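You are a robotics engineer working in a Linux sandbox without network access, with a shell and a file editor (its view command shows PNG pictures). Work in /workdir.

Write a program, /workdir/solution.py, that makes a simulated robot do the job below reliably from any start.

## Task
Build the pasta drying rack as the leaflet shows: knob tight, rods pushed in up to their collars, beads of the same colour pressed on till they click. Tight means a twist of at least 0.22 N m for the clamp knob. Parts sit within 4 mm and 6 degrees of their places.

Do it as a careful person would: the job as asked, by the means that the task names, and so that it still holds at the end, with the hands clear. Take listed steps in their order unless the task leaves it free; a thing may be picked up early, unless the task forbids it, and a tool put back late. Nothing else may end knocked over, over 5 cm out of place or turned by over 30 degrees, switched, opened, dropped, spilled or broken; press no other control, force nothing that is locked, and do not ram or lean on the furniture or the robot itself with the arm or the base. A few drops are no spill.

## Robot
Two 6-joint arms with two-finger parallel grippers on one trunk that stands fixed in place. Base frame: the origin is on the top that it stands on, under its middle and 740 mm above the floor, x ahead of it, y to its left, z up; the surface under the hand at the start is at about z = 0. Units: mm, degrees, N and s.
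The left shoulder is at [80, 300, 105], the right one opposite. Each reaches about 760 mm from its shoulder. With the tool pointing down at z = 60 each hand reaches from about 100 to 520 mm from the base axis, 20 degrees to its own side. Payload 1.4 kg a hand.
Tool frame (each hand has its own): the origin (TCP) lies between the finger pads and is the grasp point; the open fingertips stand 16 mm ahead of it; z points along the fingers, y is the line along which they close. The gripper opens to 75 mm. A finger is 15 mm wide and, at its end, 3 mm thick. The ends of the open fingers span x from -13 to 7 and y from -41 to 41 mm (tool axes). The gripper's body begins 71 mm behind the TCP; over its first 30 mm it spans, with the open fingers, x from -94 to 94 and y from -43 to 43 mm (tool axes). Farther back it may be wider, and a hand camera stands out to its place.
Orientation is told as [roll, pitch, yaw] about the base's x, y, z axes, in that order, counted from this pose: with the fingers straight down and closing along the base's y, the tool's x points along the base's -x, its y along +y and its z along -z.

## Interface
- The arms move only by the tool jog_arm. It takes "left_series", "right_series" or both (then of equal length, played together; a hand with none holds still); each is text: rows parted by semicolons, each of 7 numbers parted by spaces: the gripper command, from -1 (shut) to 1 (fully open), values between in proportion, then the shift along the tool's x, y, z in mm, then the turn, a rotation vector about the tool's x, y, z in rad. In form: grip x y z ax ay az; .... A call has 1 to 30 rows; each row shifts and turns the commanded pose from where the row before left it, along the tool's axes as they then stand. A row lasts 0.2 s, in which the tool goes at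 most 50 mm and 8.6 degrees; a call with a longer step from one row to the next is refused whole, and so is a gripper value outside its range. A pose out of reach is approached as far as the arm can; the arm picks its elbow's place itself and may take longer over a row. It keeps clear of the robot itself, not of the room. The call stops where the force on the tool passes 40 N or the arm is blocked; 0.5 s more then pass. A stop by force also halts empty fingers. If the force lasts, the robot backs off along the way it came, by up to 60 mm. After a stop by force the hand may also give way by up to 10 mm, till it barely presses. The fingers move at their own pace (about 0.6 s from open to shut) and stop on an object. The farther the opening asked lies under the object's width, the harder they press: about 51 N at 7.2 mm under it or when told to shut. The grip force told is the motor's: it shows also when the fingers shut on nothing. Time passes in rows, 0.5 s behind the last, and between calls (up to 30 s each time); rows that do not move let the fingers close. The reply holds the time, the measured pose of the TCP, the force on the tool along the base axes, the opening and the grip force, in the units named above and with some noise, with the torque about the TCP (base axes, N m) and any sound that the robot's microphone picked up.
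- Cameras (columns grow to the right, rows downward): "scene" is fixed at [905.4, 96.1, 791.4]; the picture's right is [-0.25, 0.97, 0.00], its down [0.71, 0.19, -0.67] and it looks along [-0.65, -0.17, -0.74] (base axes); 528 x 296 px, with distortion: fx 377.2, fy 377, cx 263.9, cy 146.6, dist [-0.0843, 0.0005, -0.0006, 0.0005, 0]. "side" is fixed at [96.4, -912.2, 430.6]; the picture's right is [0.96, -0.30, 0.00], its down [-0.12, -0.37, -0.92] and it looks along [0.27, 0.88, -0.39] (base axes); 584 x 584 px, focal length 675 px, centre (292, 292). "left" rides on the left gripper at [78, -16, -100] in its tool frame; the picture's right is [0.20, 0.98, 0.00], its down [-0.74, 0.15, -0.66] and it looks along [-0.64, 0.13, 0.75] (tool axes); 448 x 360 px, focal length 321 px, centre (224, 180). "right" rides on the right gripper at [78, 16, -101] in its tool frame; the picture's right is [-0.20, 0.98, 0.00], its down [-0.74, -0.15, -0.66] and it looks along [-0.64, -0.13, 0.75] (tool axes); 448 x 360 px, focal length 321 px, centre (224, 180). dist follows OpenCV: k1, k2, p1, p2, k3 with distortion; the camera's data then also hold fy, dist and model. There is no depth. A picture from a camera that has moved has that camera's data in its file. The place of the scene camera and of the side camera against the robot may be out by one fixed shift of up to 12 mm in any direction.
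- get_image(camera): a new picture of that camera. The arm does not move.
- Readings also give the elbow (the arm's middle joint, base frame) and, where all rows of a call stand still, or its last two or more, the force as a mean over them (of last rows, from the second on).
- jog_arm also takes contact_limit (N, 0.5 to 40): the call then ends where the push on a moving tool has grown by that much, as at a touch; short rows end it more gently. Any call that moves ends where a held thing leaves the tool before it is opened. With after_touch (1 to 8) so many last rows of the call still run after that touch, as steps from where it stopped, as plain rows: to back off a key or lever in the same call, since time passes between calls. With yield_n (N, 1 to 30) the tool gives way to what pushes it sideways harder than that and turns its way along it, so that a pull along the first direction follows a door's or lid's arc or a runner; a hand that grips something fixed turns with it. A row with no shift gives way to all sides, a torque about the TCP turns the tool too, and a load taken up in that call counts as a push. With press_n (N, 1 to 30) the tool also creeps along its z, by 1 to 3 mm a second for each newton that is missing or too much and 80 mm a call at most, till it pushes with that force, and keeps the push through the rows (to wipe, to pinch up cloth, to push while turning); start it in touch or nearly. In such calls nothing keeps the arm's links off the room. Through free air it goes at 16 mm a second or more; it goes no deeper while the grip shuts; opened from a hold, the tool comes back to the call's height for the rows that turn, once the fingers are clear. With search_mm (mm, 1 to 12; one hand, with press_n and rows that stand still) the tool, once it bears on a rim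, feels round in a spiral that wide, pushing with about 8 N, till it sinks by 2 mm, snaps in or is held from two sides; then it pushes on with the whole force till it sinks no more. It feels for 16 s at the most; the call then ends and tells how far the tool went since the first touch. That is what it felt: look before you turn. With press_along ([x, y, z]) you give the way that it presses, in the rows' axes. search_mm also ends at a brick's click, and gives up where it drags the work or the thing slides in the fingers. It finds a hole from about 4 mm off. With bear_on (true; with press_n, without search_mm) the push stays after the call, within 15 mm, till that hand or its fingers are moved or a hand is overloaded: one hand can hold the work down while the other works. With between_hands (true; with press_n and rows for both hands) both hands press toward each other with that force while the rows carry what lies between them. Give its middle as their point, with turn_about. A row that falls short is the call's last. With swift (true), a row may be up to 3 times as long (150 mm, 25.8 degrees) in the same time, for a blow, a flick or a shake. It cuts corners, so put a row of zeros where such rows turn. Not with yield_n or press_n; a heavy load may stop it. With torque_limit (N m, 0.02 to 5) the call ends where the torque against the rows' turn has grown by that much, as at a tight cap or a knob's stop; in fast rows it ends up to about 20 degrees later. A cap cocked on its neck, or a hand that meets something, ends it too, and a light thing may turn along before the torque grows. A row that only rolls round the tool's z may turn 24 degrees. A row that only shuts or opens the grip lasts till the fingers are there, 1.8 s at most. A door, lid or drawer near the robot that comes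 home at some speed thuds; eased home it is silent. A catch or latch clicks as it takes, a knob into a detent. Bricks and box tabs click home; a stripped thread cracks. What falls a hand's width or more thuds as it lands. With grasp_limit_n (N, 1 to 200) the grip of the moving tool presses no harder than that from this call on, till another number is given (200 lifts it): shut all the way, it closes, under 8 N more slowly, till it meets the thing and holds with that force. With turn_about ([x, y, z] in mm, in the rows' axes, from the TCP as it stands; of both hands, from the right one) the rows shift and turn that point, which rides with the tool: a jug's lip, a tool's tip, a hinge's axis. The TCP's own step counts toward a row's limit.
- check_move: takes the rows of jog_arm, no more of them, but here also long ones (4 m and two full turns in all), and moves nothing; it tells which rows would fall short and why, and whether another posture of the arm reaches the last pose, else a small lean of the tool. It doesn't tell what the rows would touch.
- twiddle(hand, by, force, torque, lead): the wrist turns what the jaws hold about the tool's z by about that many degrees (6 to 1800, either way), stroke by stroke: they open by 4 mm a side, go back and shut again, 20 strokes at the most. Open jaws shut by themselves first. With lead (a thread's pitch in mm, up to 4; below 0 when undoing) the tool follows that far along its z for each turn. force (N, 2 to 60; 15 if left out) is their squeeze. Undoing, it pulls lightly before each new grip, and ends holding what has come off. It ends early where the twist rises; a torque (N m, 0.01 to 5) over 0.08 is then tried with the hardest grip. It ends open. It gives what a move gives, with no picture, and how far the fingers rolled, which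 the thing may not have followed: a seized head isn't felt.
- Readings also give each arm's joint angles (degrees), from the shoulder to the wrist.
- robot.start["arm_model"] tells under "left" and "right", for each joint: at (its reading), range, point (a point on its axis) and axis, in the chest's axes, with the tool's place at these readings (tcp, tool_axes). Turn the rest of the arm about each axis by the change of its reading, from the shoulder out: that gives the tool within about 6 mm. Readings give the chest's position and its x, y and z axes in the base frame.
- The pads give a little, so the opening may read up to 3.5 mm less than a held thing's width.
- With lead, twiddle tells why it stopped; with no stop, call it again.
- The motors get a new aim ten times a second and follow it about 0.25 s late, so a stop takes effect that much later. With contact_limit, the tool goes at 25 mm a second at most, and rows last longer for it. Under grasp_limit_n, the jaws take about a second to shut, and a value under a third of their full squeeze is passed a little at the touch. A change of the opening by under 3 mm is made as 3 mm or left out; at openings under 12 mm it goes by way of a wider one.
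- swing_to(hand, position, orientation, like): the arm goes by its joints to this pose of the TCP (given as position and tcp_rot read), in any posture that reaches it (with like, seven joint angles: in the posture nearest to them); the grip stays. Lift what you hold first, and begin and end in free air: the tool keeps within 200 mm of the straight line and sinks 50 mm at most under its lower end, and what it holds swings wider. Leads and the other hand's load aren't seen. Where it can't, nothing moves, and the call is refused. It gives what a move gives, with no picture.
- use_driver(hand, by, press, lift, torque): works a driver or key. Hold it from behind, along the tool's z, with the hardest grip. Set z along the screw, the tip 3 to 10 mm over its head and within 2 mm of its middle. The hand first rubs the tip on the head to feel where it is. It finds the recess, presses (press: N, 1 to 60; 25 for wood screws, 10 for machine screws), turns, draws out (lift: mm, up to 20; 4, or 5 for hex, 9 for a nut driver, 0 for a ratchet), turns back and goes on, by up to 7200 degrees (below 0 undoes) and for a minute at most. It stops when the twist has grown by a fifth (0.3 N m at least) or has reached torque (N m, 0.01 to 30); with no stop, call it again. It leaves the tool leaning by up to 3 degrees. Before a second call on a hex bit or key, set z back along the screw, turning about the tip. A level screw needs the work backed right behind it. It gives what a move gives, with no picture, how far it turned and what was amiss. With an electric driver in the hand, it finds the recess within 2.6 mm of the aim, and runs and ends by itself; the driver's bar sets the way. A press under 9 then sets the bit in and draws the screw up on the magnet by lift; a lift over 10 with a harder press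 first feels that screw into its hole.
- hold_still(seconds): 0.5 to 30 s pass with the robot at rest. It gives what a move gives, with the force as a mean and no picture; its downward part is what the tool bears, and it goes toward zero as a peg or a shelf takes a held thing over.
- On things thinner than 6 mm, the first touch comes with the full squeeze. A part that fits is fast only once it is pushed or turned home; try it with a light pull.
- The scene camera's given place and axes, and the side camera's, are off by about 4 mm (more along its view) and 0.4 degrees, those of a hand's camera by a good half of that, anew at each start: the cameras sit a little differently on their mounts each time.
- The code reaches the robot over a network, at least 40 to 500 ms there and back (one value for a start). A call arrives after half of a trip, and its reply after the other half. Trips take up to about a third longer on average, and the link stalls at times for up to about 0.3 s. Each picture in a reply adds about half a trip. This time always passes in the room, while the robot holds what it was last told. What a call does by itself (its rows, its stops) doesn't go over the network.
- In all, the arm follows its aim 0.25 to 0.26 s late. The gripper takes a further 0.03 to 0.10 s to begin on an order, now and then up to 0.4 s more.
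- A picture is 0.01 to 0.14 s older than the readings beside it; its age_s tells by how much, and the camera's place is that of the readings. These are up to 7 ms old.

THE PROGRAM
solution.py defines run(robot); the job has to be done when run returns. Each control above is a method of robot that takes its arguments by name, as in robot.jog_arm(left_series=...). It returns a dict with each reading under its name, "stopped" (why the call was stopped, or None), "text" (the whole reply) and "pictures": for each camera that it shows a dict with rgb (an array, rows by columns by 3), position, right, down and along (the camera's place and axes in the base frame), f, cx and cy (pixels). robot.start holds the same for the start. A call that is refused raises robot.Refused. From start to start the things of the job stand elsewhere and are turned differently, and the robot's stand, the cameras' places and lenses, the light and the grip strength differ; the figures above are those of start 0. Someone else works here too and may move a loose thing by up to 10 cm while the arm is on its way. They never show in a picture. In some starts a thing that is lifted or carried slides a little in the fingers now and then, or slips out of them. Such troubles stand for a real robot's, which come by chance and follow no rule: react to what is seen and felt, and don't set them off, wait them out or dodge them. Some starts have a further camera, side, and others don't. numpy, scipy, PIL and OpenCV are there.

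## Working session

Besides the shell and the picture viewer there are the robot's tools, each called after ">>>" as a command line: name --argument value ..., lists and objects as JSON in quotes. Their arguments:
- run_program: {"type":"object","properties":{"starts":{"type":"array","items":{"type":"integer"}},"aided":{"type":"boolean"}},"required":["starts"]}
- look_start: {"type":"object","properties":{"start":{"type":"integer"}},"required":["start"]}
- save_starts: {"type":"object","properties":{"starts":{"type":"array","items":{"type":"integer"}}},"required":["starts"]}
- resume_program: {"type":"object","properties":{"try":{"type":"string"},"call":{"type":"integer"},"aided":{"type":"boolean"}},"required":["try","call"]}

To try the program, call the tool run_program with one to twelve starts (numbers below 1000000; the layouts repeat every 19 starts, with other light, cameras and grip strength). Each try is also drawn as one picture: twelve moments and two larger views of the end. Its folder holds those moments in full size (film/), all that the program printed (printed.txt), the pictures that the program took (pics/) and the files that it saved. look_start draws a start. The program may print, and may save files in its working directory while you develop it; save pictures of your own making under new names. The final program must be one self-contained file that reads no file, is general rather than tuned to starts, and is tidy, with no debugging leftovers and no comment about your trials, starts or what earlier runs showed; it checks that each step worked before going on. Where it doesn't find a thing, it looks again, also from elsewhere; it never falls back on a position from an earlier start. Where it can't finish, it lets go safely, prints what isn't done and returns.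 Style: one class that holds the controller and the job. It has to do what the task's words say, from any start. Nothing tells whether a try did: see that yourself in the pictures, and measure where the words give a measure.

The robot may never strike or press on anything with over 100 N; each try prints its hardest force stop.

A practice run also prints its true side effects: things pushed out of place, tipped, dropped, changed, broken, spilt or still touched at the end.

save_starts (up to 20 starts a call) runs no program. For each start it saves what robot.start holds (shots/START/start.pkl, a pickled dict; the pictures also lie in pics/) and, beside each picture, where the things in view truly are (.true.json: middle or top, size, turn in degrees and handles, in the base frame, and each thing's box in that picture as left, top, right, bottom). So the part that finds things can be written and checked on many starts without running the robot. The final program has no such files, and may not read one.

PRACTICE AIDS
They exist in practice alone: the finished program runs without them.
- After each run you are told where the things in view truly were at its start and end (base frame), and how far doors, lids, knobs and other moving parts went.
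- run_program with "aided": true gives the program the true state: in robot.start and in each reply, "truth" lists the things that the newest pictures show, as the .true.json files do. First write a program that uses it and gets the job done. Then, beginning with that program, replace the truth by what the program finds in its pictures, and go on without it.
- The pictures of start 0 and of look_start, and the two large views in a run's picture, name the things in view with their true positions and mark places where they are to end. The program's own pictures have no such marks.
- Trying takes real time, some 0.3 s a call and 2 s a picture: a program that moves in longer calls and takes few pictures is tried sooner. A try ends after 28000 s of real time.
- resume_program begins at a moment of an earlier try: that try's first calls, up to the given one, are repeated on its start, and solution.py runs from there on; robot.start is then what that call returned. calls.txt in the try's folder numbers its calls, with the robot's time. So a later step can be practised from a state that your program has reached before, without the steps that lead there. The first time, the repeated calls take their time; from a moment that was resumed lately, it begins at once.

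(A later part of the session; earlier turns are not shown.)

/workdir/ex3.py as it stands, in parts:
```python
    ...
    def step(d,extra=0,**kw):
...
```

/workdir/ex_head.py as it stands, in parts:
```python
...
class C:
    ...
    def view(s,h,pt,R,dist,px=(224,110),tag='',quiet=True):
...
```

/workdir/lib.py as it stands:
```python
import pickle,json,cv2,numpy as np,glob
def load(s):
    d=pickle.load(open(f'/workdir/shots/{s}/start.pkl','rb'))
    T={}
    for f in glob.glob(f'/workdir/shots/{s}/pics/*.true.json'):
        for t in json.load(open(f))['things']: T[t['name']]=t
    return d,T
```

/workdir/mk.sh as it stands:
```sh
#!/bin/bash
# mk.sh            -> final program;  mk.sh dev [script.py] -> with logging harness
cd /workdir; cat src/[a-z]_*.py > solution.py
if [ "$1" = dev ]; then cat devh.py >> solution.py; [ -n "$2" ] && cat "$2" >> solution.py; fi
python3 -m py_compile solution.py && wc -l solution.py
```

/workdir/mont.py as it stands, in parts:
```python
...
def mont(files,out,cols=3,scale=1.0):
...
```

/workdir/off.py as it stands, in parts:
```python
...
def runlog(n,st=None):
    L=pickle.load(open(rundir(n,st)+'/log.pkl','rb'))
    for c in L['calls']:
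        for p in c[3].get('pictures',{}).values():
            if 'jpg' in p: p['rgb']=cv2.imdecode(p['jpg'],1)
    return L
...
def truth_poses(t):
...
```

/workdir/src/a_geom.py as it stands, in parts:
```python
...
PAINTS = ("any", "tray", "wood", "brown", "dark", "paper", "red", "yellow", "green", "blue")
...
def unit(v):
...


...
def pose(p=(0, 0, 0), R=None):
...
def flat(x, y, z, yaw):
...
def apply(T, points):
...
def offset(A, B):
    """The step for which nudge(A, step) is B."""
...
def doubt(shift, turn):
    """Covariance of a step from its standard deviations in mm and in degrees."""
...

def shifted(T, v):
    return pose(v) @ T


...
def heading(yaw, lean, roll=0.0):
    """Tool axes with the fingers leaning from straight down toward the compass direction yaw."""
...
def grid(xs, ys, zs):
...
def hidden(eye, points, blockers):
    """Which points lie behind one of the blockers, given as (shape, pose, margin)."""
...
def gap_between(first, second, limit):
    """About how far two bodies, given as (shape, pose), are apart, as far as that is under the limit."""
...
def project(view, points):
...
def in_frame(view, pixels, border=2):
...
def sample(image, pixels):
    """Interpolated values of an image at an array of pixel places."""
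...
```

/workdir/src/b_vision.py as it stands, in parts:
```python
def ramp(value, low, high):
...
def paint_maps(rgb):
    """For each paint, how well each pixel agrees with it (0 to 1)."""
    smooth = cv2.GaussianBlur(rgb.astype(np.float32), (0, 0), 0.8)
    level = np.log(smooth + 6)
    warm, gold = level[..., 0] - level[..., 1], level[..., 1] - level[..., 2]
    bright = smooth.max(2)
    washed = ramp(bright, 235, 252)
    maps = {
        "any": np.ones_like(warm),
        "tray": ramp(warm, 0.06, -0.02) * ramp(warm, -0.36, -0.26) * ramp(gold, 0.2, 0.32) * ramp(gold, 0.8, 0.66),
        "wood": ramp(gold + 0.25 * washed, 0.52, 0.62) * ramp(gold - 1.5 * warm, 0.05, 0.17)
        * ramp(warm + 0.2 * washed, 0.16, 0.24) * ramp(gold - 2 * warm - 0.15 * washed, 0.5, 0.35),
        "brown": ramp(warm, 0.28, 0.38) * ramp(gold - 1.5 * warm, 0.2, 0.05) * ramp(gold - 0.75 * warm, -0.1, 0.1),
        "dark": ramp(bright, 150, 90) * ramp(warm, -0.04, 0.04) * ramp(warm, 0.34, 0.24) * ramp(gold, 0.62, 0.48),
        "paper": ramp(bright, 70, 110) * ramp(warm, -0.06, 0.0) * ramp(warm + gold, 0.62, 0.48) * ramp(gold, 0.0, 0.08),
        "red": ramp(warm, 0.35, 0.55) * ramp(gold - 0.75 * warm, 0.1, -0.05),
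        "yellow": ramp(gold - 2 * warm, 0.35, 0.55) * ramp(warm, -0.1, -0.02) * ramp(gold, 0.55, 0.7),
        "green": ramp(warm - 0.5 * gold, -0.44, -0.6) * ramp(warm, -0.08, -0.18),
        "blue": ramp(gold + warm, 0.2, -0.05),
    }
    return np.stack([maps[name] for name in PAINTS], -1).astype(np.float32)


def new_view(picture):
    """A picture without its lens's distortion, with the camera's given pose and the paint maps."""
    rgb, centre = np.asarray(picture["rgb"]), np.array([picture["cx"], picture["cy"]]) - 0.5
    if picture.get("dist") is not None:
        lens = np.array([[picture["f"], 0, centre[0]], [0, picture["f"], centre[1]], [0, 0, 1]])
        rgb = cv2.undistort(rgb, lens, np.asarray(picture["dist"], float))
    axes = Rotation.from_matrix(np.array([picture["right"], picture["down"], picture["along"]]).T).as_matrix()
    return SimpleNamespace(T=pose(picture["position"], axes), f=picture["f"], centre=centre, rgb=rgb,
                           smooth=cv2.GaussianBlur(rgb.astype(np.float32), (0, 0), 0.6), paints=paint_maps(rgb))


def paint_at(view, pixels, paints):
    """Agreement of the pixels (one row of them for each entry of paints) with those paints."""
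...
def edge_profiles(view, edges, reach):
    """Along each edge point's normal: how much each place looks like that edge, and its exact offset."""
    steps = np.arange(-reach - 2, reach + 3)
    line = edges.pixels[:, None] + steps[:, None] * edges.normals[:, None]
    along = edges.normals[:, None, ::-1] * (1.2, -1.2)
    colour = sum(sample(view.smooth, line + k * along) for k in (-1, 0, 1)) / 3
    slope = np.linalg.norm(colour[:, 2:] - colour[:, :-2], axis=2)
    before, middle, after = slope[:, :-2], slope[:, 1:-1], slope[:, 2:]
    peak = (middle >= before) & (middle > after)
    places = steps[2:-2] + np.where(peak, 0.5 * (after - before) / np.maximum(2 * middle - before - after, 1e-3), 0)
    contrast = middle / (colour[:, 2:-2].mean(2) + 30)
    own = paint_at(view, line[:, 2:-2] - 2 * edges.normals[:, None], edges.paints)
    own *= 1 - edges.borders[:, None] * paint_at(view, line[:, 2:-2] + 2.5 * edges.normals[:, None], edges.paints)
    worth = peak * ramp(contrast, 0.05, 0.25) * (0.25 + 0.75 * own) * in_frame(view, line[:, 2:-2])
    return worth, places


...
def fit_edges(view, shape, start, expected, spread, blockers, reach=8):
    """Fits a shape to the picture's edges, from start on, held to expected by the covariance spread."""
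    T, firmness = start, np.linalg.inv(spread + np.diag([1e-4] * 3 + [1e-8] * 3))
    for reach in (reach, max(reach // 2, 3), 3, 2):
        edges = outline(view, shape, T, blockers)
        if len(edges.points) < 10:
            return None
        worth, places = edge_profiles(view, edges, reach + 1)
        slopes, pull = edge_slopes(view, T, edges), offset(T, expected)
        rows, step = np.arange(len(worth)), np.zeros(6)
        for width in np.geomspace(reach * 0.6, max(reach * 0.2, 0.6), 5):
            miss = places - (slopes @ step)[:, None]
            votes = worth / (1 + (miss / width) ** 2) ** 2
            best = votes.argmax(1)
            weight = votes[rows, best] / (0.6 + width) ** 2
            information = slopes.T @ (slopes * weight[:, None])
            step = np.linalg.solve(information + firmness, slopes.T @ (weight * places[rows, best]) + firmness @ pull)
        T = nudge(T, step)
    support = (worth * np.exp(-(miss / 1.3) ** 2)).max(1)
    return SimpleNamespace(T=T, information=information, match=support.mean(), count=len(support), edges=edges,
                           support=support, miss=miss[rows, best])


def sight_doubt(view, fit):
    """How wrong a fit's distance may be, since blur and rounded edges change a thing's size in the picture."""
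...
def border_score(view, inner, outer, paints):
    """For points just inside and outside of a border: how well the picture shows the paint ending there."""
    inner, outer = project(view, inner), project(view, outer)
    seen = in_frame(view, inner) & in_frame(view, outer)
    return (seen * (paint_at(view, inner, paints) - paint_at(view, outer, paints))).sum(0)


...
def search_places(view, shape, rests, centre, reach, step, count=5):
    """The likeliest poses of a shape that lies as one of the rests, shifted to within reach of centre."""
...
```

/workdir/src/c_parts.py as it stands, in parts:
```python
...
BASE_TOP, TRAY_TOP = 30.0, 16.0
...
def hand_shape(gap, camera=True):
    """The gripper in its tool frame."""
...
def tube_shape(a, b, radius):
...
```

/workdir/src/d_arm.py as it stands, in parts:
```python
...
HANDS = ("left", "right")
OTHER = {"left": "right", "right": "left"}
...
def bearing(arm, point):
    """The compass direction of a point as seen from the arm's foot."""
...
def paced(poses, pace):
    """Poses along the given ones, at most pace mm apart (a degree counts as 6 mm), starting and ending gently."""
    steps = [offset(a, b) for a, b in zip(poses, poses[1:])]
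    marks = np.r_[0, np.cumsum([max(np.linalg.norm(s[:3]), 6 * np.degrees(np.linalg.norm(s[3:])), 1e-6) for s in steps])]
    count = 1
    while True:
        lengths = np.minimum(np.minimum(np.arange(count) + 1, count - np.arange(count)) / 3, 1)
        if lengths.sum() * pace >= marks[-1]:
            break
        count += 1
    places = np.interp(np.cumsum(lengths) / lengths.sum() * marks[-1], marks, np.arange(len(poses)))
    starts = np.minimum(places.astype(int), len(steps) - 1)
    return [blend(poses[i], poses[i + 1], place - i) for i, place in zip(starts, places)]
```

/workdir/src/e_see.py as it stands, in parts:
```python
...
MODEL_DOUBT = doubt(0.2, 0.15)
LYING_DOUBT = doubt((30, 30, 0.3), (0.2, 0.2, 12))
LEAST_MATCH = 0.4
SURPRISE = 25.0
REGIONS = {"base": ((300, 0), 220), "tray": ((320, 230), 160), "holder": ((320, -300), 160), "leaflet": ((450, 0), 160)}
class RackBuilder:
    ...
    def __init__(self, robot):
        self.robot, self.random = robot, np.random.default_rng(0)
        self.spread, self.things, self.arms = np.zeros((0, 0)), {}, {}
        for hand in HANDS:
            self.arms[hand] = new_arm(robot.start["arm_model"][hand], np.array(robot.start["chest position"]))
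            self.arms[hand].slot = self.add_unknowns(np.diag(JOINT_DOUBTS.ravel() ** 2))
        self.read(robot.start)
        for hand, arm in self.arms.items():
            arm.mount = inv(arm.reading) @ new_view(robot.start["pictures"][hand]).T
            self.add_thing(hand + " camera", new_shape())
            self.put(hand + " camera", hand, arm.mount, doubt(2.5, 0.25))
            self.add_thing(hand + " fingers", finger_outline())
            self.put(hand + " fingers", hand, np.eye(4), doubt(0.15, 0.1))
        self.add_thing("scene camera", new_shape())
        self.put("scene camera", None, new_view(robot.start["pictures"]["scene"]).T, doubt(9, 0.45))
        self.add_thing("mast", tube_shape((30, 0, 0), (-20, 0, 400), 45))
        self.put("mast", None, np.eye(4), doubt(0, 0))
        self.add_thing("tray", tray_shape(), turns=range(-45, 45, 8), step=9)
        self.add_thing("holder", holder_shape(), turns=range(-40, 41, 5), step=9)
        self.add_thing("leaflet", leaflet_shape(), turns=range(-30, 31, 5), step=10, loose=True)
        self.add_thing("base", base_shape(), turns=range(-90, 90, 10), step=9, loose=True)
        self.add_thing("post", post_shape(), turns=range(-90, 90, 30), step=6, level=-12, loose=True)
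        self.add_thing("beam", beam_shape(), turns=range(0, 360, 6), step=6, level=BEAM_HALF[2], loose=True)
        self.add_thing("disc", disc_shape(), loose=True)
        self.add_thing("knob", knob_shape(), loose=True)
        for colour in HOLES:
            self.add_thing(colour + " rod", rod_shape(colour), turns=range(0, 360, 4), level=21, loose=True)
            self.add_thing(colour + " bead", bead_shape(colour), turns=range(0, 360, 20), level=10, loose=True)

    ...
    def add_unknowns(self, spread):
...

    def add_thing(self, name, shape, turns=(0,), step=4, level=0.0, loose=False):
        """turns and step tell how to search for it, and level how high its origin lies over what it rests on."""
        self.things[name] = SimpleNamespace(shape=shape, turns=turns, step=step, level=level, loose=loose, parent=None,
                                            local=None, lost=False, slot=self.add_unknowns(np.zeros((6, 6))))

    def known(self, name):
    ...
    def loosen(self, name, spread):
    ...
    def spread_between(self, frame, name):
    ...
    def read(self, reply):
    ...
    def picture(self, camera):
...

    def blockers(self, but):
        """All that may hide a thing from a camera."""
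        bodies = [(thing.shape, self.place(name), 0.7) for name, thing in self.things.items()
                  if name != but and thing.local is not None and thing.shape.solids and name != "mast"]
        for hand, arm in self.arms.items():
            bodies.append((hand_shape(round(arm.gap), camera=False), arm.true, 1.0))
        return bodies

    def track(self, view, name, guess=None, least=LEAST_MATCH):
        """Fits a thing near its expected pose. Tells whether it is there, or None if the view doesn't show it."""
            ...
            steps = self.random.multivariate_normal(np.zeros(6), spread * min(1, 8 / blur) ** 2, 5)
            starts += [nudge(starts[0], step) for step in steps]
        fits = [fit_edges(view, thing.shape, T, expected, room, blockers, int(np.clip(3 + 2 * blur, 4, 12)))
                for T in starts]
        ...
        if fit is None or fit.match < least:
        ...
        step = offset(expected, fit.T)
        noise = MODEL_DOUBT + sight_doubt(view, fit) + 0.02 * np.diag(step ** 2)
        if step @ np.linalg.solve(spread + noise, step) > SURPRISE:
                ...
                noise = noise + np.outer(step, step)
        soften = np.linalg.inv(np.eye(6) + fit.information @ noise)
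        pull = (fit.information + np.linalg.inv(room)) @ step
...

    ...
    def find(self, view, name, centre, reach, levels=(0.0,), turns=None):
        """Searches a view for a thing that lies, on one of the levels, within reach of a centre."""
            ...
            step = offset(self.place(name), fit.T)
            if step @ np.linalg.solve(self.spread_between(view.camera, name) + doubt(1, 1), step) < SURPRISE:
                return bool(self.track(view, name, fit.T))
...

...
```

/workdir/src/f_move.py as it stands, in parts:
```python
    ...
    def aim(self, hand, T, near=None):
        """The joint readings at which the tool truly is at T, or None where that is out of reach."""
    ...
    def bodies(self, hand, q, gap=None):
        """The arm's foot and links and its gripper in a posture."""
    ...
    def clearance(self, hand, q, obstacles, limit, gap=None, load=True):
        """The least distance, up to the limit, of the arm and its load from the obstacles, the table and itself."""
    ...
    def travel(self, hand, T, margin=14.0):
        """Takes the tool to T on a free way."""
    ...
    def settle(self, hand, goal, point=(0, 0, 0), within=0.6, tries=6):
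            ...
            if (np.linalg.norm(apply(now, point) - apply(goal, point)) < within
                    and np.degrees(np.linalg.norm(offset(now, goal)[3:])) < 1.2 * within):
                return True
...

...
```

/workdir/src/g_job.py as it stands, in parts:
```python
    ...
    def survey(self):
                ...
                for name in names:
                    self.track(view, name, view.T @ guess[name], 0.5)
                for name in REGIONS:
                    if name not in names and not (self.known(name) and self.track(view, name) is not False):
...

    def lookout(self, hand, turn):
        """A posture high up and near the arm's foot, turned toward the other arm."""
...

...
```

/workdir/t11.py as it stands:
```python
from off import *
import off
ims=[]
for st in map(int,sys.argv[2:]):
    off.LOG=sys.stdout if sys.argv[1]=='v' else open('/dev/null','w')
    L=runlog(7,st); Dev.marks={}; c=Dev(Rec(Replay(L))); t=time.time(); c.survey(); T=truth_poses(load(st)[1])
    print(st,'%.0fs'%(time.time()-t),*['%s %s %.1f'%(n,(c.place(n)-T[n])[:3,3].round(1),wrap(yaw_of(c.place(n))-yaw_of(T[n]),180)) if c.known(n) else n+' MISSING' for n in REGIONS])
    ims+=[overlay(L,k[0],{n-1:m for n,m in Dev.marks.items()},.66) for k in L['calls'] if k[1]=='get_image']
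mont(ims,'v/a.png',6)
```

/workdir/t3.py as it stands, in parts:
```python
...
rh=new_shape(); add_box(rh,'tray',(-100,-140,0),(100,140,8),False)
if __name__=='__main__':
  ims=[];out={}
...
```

View /workdir/v/a.png

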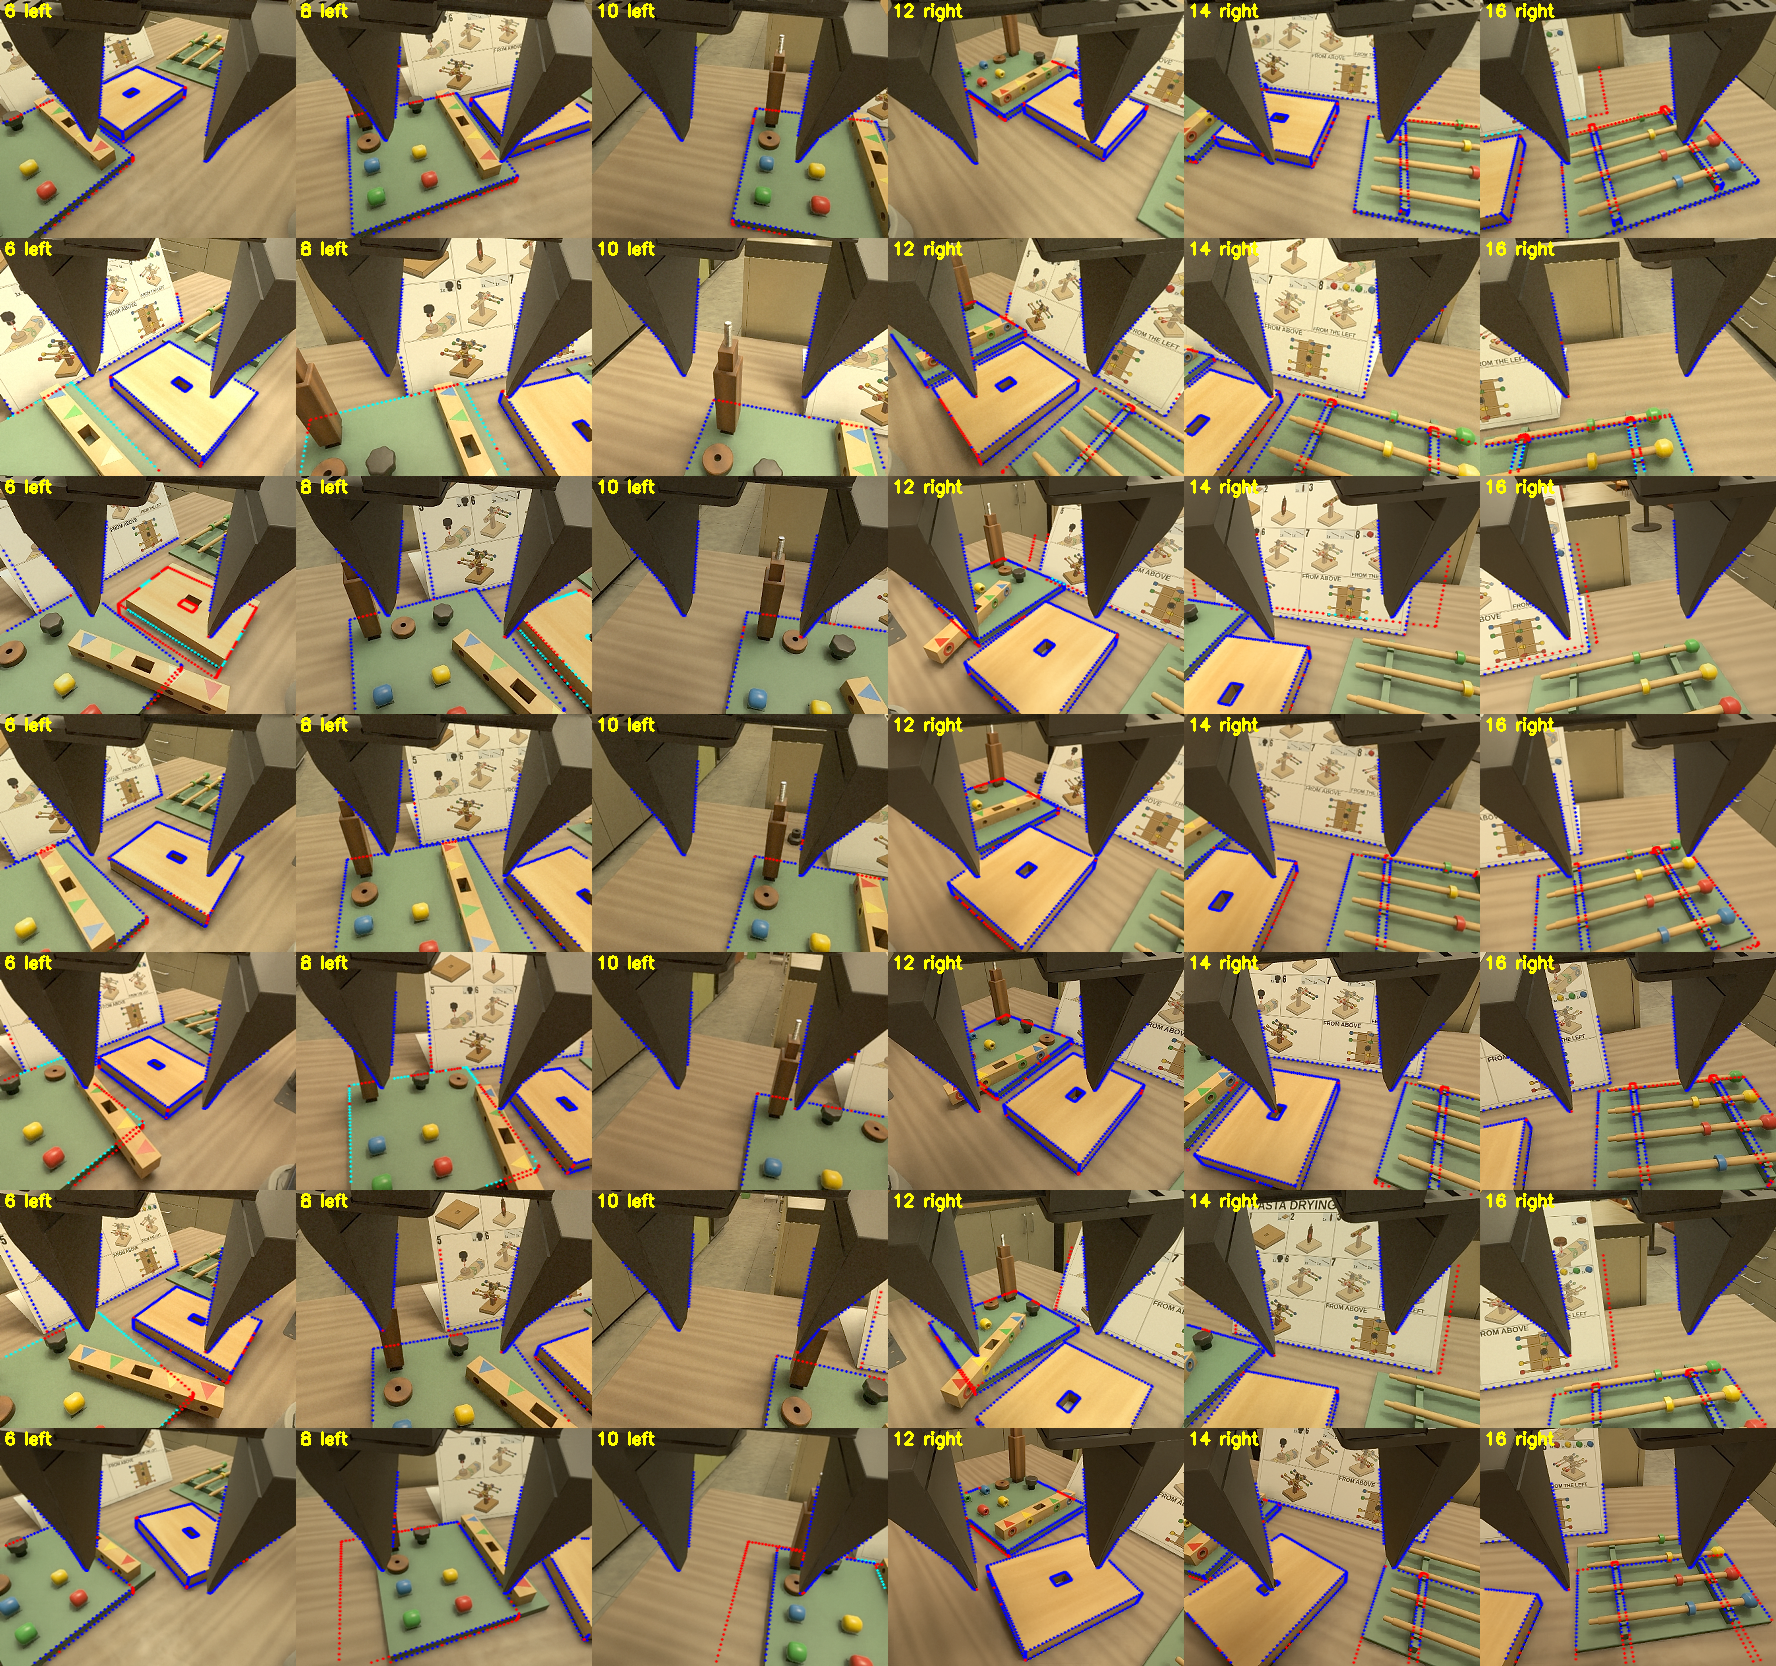

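```bash
cd /workdir && cat > t13.py <<'E'
from off import *
PAL={'tray':(90,160,60),'wood':(80,200,255),'brown':(20,70,150),'dark':(120,0,120),'paper':(255,255,255),'red':(0,0,255),'yellow':(0,255,255),'green':(0,255,0),'blue':(255,80,0)}
def pim(v):
    im=sum(v.paints[...,PAINTS.index(k),None]*np.array(c) for k,c in PAL.items()); return np.clip(im,0,255).astype(np.uint8)[::-1,::-1]
if __name__=='__main__':
  ims=[]
  for st in (0,3,4,9,13,16,18):
    L=runlog(7,st); T=truth_poses(load(st)[1])
    for c in L['calls']:
        if c[0] in(6,8,12,16):
            v=new_view(c[3]['pictures'][c[2]['camera']]); 
            if st in(3,4,16,18): ims.append(pim(v))
            if c[0] in(6,12):
                lv=np.log(cv2.GaussianBlur(v.rgb.astype(np.float32),(0,0),2)+6); ab=np.dstack([lv[...,0]-lv[...,1],lv[...,1]-lv[...,2],v.rgb.max(2)])
                o=[]
                for P in (apply(T['base'],grid([-40,0,40],[-35,35],30)),apply(T['base'],grid([-150,-170],[-35,0,35],0))):
                    px=project(v,P); o.append(np.median(sample(ab.astype(np.float32),px),0))
                print(st,c[2]['camera'],'base',o[0],'table',o[1])
  mont(ims,'v/a.png',4,.8)
E
python3 t13.py
```

```text
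0 left base [  0.27   0.71 222.85] table [  0.26   0.7  230.14]
0 right base [  0.26   0.69 142.34] table [ -0.14   0.48 149.74]
3 left base [  0.05   0.54 254.86] table [  0.19   0.42 217.69]
3 right base [  0.27   0.73 227.41] table [  0.24   0.5  119.01]
4 left base [ 0.3   0.7  90.78] table [  0.19   0.41 160.38]
4 right base [  0.24   0.62 122.86] table [  0.25   0.47 138.8 ]
9 left base [  0.23   0.65 232.49] table [  0.21   0.47 182.69]
9 right base [  0.32   0.77 238.81] table [  0.25   0.49 173.47]
13 left base [  0.32   0.72 247.9 ] table [  0.25   0.46 172.47]
13 right base [  0.32   0.74 204.87] table [  0.27   0.47 115.4 ]
16 left base [  0.31   0.7  182.74] table [  0.26   0.5  165.55]
16 right base [  0.23   0.62 191.76] table [  0.22   0.48 126.14]
18 left base [  0.27   0.7  225.35] table [  0.2    0.52 191.19]
18 right base [  0.32   0.72 219.27] table [  0.25   0.48 157.59]
```

View /workdir/v/a.png

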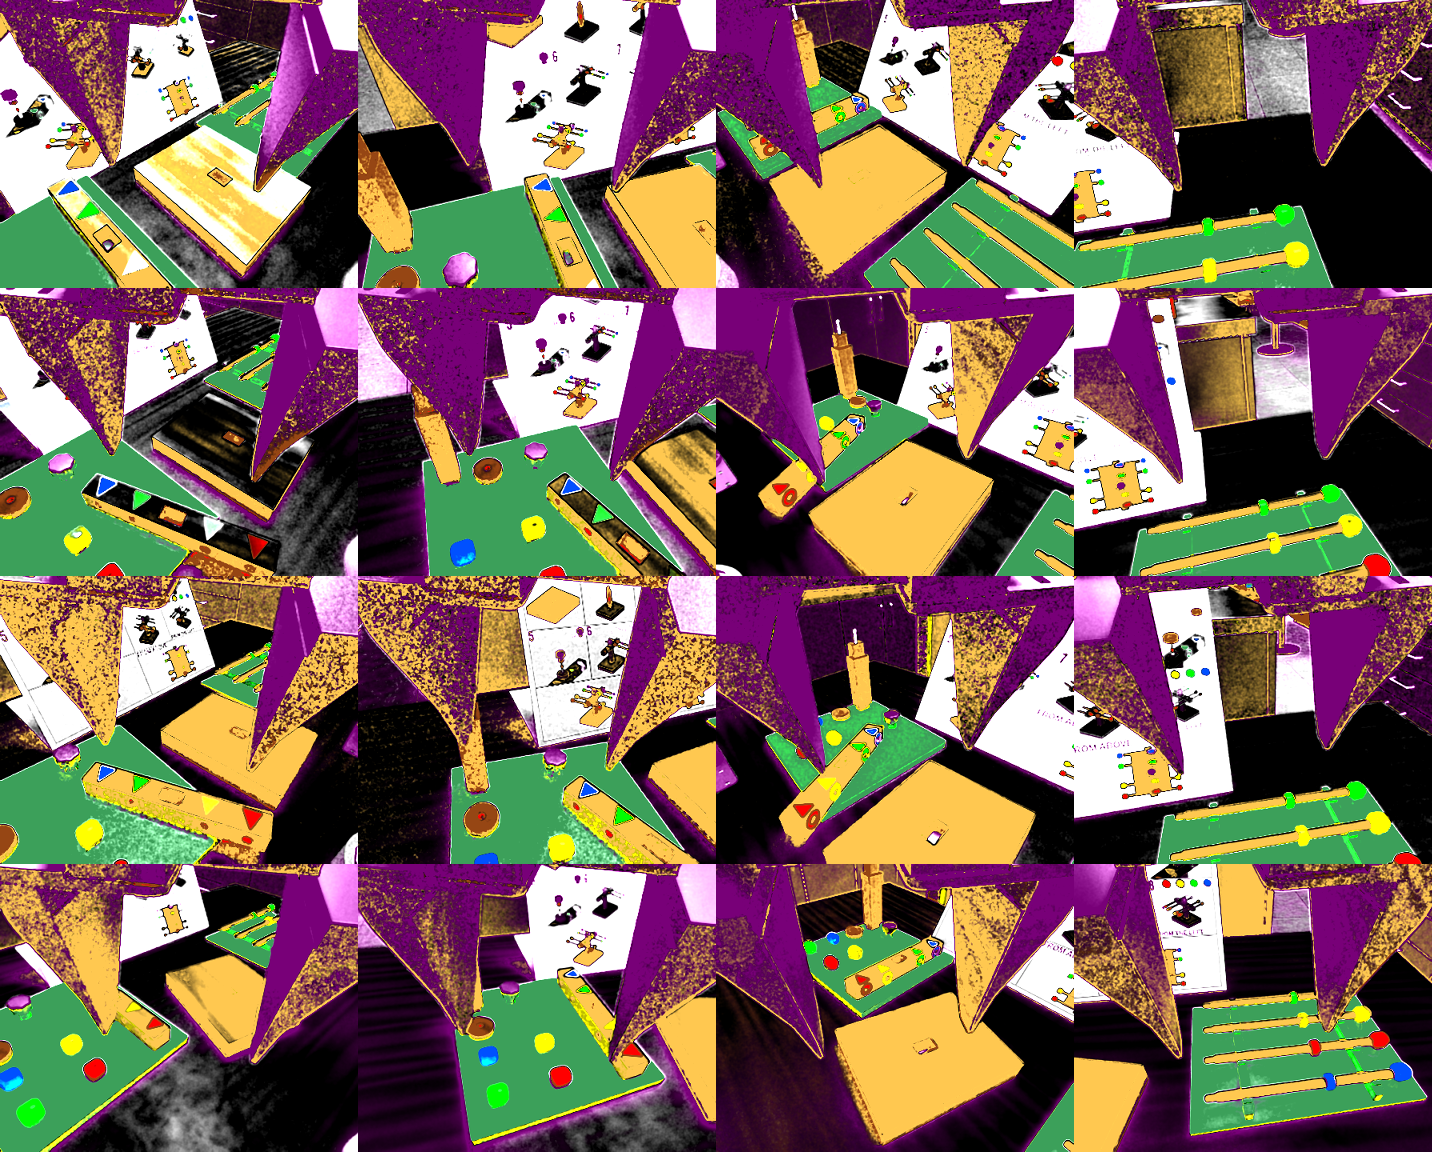

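```bash
cd /workdir && python3 - <<'E'
s=open('src/b_vision.py').read()
i=s.index('        "tray": ramp'); j=s.index('        "dark": ramp')
s=s[:i]+'''        "tray": ramp(warm - 0.1 * gold, 0.02, -0.06) * ramp(warm, -0.36, -0.26) * ramp(gold, 0.2, 0.32)
        * ramp(gold, 1.15, 0.95),
        "wood": ramp(gold + 0.25 * washed, 0.5, 0.6) * ramp(gold - 1.5 * warm, 0.05, 0.17) * ramp(bright, 35, 60)
        * ramp(warm + 0.2 * washed, 0.14, 0.22) * ramp(gold - 2 * warm - 0.15 * washed, 0.5, 0.35),
        "brown": ramp(warm, 0.32, 0.42) * ramp(gold - 0.75 * warm, -0.1, 0.1),
'''+s[j:]
s=s.replace("ramp(warm, -0.1, -0.02) * ramp(gold, 0.55, 0.7),","ramp(warm, -0.06, 0.02) * ramp(gold, 0.55, 0.7)\n        * ramp(bright, 50, 90),")
s=s.replace('''    return SimpleNamespace(T=pose(picture["position"], axes), f=picture["f"], centre=centre, rgb=rgb,
                           smooth=cv2.GaussianBlur(rgb.astype(np.float32), (0, 0), 0.6), paints=paint_maps(rgb))''','''    smooth = cv2.GaussianBlur(rgb.astype(np.float32), (0, 0), 0.6)
    return SimpleNamespace(T=pose(picture["position"], axes), f=picture["f"], centre=centre, rgb=rgb, smooth=smooth,
                           coarse=np.log(cv2.GaussianBlur(smooth, (0, 0), 1.0) + 30), paints=paint_maps(rgb))''')
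s=s.replace('''    worth = peak * ramp(contrast, 0.05, 0.25) * (0.25 + 0.75 * own) * in_frame(view, line[:, 2:-2])
    return worth, places''','''    strength = peak * ramp(contrast, 0.05, 0.2) * in_frame(view, line[:, 2:-2])
    return strength * (0.35 + 0.65 * own), strength * (0.75 + 0.25 * own), places''')
s=s.replace('''"""Along each edge point's normal: how much each place looks like that edge, and its exact offset."""''','''"""For the places along each edge point's normal: their worth with and nearly without the paint, and offsets."""''')
s=s.replace("worth, places = edge_profiles","worth, strength, places = edge_profiles").replace("support = (worth * np.exp","support = (strength * np.exp")
s=s.replace('''    return (seen * (paint_at(view, inner, paints) - paint_at(view, outer, paints))).sum(0)''','''    contrast = ramp(np.linalg.norm(sample(view.coarse, inner) - sample(view.coarse, outer), axis=-1), 0.08, 0.3)
    return (seen * (0.3 * contrast + 0.7 * (paint_at(view, inner, paints) - paint_at(view, outer, paints)))).sum(0)''')
open('src/b_vision.py','w').write(s)
s=open('src/e_see.py').read()
s=s.replace("LEAST_MATCH = 0.4","LEAST_MATCH = 0.5")
s=s.replace("noise = MODEL_DOUBT + sight_doubt","noise = thing.roughness ** 2 * MODEL_DOUBT + sight_doubt")
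s=s.replace("level=0.0, loose=False):","level=0.0, loose=False, roughness=1.0):").replace("local=None, lost=False, slot=self.add_unknowns(np.zeros((6, 6))))","local=None, lost=False, roughness=roughness,\n                                            slot=self.add_unknowns(np.zeros((6, 6))))")
s=s.replace("step=10, loose=True)","step=10, loose=True, roughness=15)")
open('src/e_see.py','w').write(s)
s=open('src/g_job.py').read()
i=s.index("                for name in REGIONS:"); j=s.index('    def lookout')
s=s[:i]+'''                for name in ("base", "tray", "leaflet"):
                    if name not in names and not (self.known(name) and self.track(view, name, least=0.7) is not False):
                        self.find(view, name, *REGIONS[name])

'''+s[j:]
s=s.replace("guess[name], 0.5)","guess[name], 0.6)")
open('src/g_job.py','w').write(s)
E
sed -i 's/ims+=\[overlay/if st in (4,16,18): ims+=[overlay/' t11.py; python3 t11.py q 0 3 4 9 13 16 18;  python3 t11.py v 4 | cut -c1-130 | grep -v "^#.* [lr] "; python3 t11.py q 4 16 18 >/dev/null
```

```text
0 8s base [-13.7   3.    0. ] 0.1 tray [-15.    3.4  -0. ] 0.3 holder MISSING leaflet MISSING
3 4s base [-6.9  0.8  0.2] -0.2 tray [-7.7  0.9 -0.2] 0.3 holder MISSING leaflet [-4.4 -1.3  0. ] 0.3
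4 7s base [-17.7 -28.  -13.3] 1.6 tray [-20.4   0.8  -0. ] 0.4 holder MISSING leaflet [-49.2  -4.5   0. ] 2.5
9 5s base [ 3.1 -3.9  0.1] -0.9 tray [ 5.7 -4.3 -0.1] -0.9 holder MISSING leaflet [ 5.2 -6.6  0. ] -0.8
13 4s base [ 0.5 -3.7  0. ] -0.7 tray [ 1.3 -5.  -0. ] -0.7 holder MISSING leaflet [ 3.4 -6.3  0. ] -0.7
16 5s base [18.9  2.6  0.1] 1.8 tray [11.9  4.6 -0.1] 2.4 holder MISSING leaflet [22.4  7.3  0. ] 2.1
18 6s base [-17.6  -5.6   0.1] -1.1 tray [-15.   -6.1  -0.1] -0.4 holder MISSING leaflet [-16.7  -7.7  -0. ] -0.6
#5 t0 PIC scene
    base         True m0.88 n252 d[2.8 3.2 7.4] [ 0.2  0.1 -6.3] -> [238.2 -34.9   0. ] y3.8 t0.0
   find base True 0.9s
    tray         True m0.65 n196 d[-1.8 -2.3  0.5] [-0.  -0.3 -3.2] -> [301.4 193.9  -0. ] y-0.2 t0.0
   find tray True 0.4s
#7 t13 PIC left
#9 t16 PIC left
#11 t19 PIC left
    left fingers True m0.93 n112 d[-2.5 -0.9  1.6] [-0.2  0.   0.2] -> [160.2 139.2 201.7] y122.4 t170.0
    base         True m0.76 n237 d[ -6.9 -25.7  14.5] [-3.6 -1.3  1.6] -> [223.6 -38.2  -0. ] y4.5 t0.0
    tray         True m0.66 n78 d[-3.1  1.1 -1.5] [-0.3 -0.   0.4] -> [284.8 191.9  -0. ] y-0.2 t0.0
    leaflet      True m0.93 n38 d[10.9 -2.9  0.7] [-0.4  0.1 -5.2] -> [411.3 -52.2   0. ] y-0.4 t0.0
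   find leaflet True 0.3s
    left fingers True m0.93 n112 d[-0.1  0.1  0.1] [-0.1  0.1  0.1] -> [212.7 216.5 198.5] y147.6 t173.7
    base         True m0.83 n79 d[ 0.9  1.7 -6.3] [ 0.2 -0.4  0.1] -> [216.6 -34.4   0. ] y4.1 t0.0
    tray         True m0.78 n89 d[-0.1  2.8  0.4] [0.1 0.1 0.1] -> [276.6 195.2  -0. ] y0.2 t0.1
    leaflet      True m0.93 n21 d[0.3 1.2 0.2] [-0.2  0.1  2. ] -> [404.8 -47.8   0. ] y0.1 t0.0
    left fingers True m0.94 n112 d[0. 0. 0.] [0.  0.  0.1] -> [228.5 301.7 202.9] y178.6 t173.7
#13 t23 PIC right
#15 t26 PIC right
#17 t28 PIC right
    right fingers True m0.90 n112 d[ 1.5 -0.3 -0.3] [ 0.1 -0.3 -0.1] -> [ 157.2 -141.6  202.4] y-122.0 t170.0
    base         True m0.89 n250 d[ 19.8 -37.3 -13. ] [-3.9  2.7  1.2] -> [234.5 -69.4 -13. ] y5.5 t4.7
    tray         True m0.72 n160 d[ 16.5 -35.8 -33.9] [-4.5  1.9  1.1] -> [274.6 195.8  -0. ] y0.4 t0.1
    leaflet      False m0.42 n28 d[ 2.3 -1.2 -1.3] [-0.5  0.1  2.9] -> [403.4 -46.8   0. ] y0.3 t0.0
   find leaflet False 0.3s
    right fingers True m0.91 n112 d[-0. -0.  0.] [-0.  -0.2 -0.1] -> [ 222.2 -202.5  200.3] y-150.2 t169.6
    base         True m0.91 n148 d[-20.   10.6  -0.5] [1.2 2.1 0.2] -> [214.  -60.5 -13.1] y5.6 t5.6
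    tray         True m0.87 n48 d[ -6.8 -28.3 -30.3] [-3.4  4.   1. ] -> [274.6 195.9  -0. ] y0.4 t0.1
    leaflet      False m0.40 n32 d[ -5.5 -10.   -5.7] [-0.9  0.9 -2.1] -> [403.5 -46.7   0. ] y0.3 t0.0
   find leaflet False 0.3s
    right fingers True m0.93 n112 d[-0.  -0.1  0.1] [-0.  -0.1 -0.1] -> [ 250.5 -299.4  201.2] y-179.8 t169.4
    leaflet      False m0.69 n32 d[5.8 5.7 4.1] [ 0.4 -0.7  1. ] -> [403.5 -46.7   0. ] y0.3 t0.0
    leaflet      True m0.92 n36 d[-1.2  5.4  1. ] [ 0.5 -0.1  2.4] -> [369.3 -44.5   0. ] y2.5 t0.0
   find leaflet True 0.3s
4 5s base [-17.7 -28.  -13.3] 1.6 tray [-20.4   0.8  -0. ] 0.4 holder MISSING leaflet [-49.2  -4.5   0. ] 2.5
```

View /workdir/v/a.png

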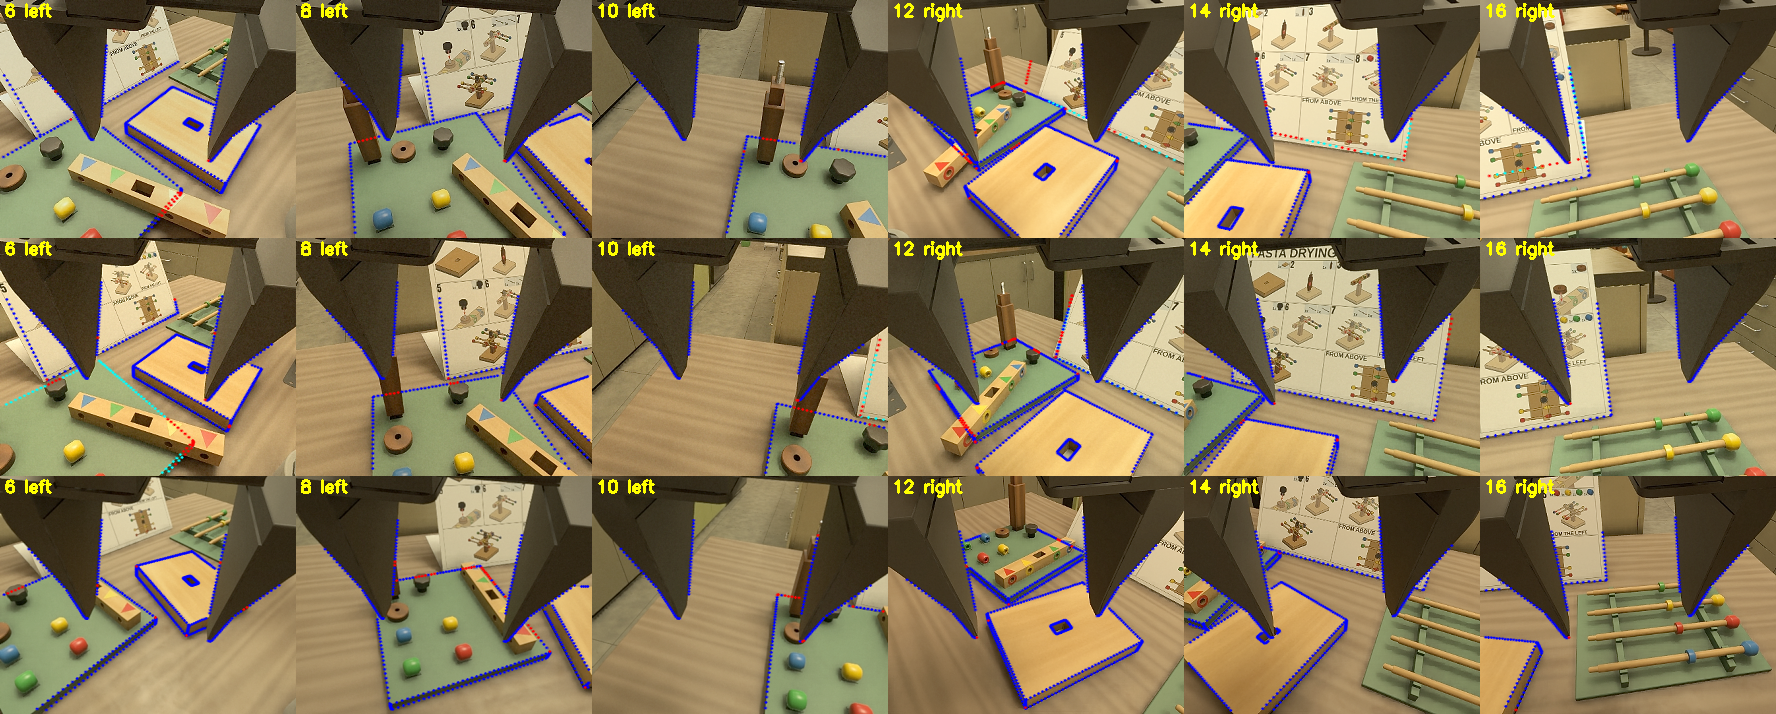

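```bash
cd /workdir && python3 - <<'E'
s=open('src/e_see.py').read()
i=s.index("        noise = thing.roughness"); j=s.index("        soften =")
s=s[:i]+'''        noise = thing.roughness ** 2 * MODEL_DOUBT + sight_doubt(view, fit) + doubt(*0.1 * size_of(step))
        if surprise(step, spread + noise) > SURPRISE:
            if surprise(step, spread + noise + thing.freedom) < SURPRISE:
                self.loosen(name, thing.freedom)
            else:
                noise = noise + np.outer(step, step)
'''+s[j:]
s=s.replace("if step @ np.linalg.solve(self.spread_between(view.camera, name) + doubt(1, 1), step) < SURPRISE:","if surprise(step, self.spread_between(view.camera, name) + doubt(*1 + 0.1 * size_of(step))) < SURPRISE:")
s=s.replace("level=level, loose=loose, parent=None,","level=level, parent=None,").replace("roughness=roughness,\n","roughness=roughness, freedom=LYING_DOUBT * loose,\n")
open('src/e_see.py','w').write(s)
s=open('src/a_geom.py').read()
s=s.replace('''def shifted(T, v):''','''def surprise(step, spread):
    return step @ np.linalg.solve(spread, step)


def size_of(step):
    """A step's length in mm and its turn in degrees."""
    return np.array([np.linalg.norm(step[:3]), np.degrees(np.linalg.norm(step[3:]))])


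def shifted(T, v):''')
open('src/a_geom.py','w').write(s)
s=open('src/d_arm.py').read()
s=s.replace("np.cumsum([max(np.linalg.norm(s[:3]), 6 * np.degrees(np.linalg.norm(s[3:])), 1e-6) for s in steps])","np.cumsum([max(*size_of(step) * (1, 6), 1e-6) for step in steps])")
open('src/d_arm.py','w').write(s)
s=open('src/f_move.py').read()
s=s.replace("np.degrees(np.linalg.norm(offset(now, goal)[3:]))","size_of(offset(now, goal))[1]")
s+='''
    def go_see(self, hand, points, distance, toward=None, lean=10.0, row=115):
        """Takes the camera to where it has the points in sight, as near as may be to the wished direction."""
        arm, points = self.arms[hand], np.atleast_2d(points)
        middle, mount = points.mean(0), self.things[hand + " camera"].local
        toward = bearing(arm, middle) if toward is None else toward
        sight = unit((0, (row - 180) / 321, 1))
        blockers = [body for body in self.blockers(None, [OTHER[hand]])
                    if gap_between(body[:2], (POINT, pose(middle)), 12) >= 12]
        choices = sorted(product((0, 12, -12, 25, -25, 45, -45, 70, -70), (0, 10, -10, 20, 32), (1, 1.15, 0.87, 1.35)),
                         key=lambda c: abs(c[0]) + 1.3 * abs(c[1]) + 90 * abs(c[2] - 1))
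        obstacles, failures = self.obstacles(hand), 0
        for turn, more, scale in choices:
            R = heading(toward + turn, lean + more)
            T = pose(middle - R @ apply(mount, scale * distance * sight), R)
            q = self.aim(hand, T)
            if (q is not None and q[1] > -50 and self.clearance(hand, q, obstacles, 18) >= 18
                    and hidden((T @ mount)[:3, 3], points, blockers).mean() < 0.3):
                if self.travel(hand, T):
                    return True
                failures += 1
                if failures > 3:
                    break
        return False
'''
open('src/f_move.py','w').write(s)
s=open('src/e_see.py').read()
s=s.replace("def blockers(self, but):","def blockers(self, but, hands=HANDS):").replace('''        for hand, arm in self.arms.items():
            bodies.append((hand_shape(round(arm.gap), camera=False), arm.true, 1.0))
        return bodies''','''        return bodies + [(hand_shape(round(self.arms[hand].gap), False), self.place(hand), 1.0) for hand in hands]''')
open('src/e_see.py','w').write(s)
s=open('src/c_parts.py').read()
s+='''

POINT = tube_shape(np.zeros(3), np.zeros(3), 1)
'''
open('src/c_parts.py','w').write(s)
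s=open('src/g_job.py').read()
s=s.replace('''                for name in ("base", "tray", "leaflet"):''','''                if hand == "left" and not (self.known("post") and self.track(view, "post") is not False):
                    self.find(view, "post", self.place("tray")[:3, 3], 120, [TRAY_TOP])
                for name in ("base", "tray", "leaflet"):''')
s=s.replace('''    def lookout''','''        holders = search_places(overview, self.things["holder"].shape, [flat(0, 0, 0, turn) for turn in range(-20, 21, 5)],
                                *REGIONS["holder"], 9)
        middle = holders[0][1][:3, 3]
        for toward, lean in ((None, 5), (50, 15), (-35, 15)):
            self.go_see("right", middle + 20 * Z, 290, toward, lean, 140)
            view = self.picture("right")
        for toward, lean, place in ((None, 5, (-30, 0)), (-50, 15, (0, -40)), (20, 15, (40, 0))):
            self.go_see("left", apply(self.place("tray"), (*place, 20)), 280, toward, lean, 140)
            view = self.picture("left")

    def lookout''')
open('src/g_job.py','w').write(s)
E
./mk.sh dev
```

```text
1223 solution.py
```

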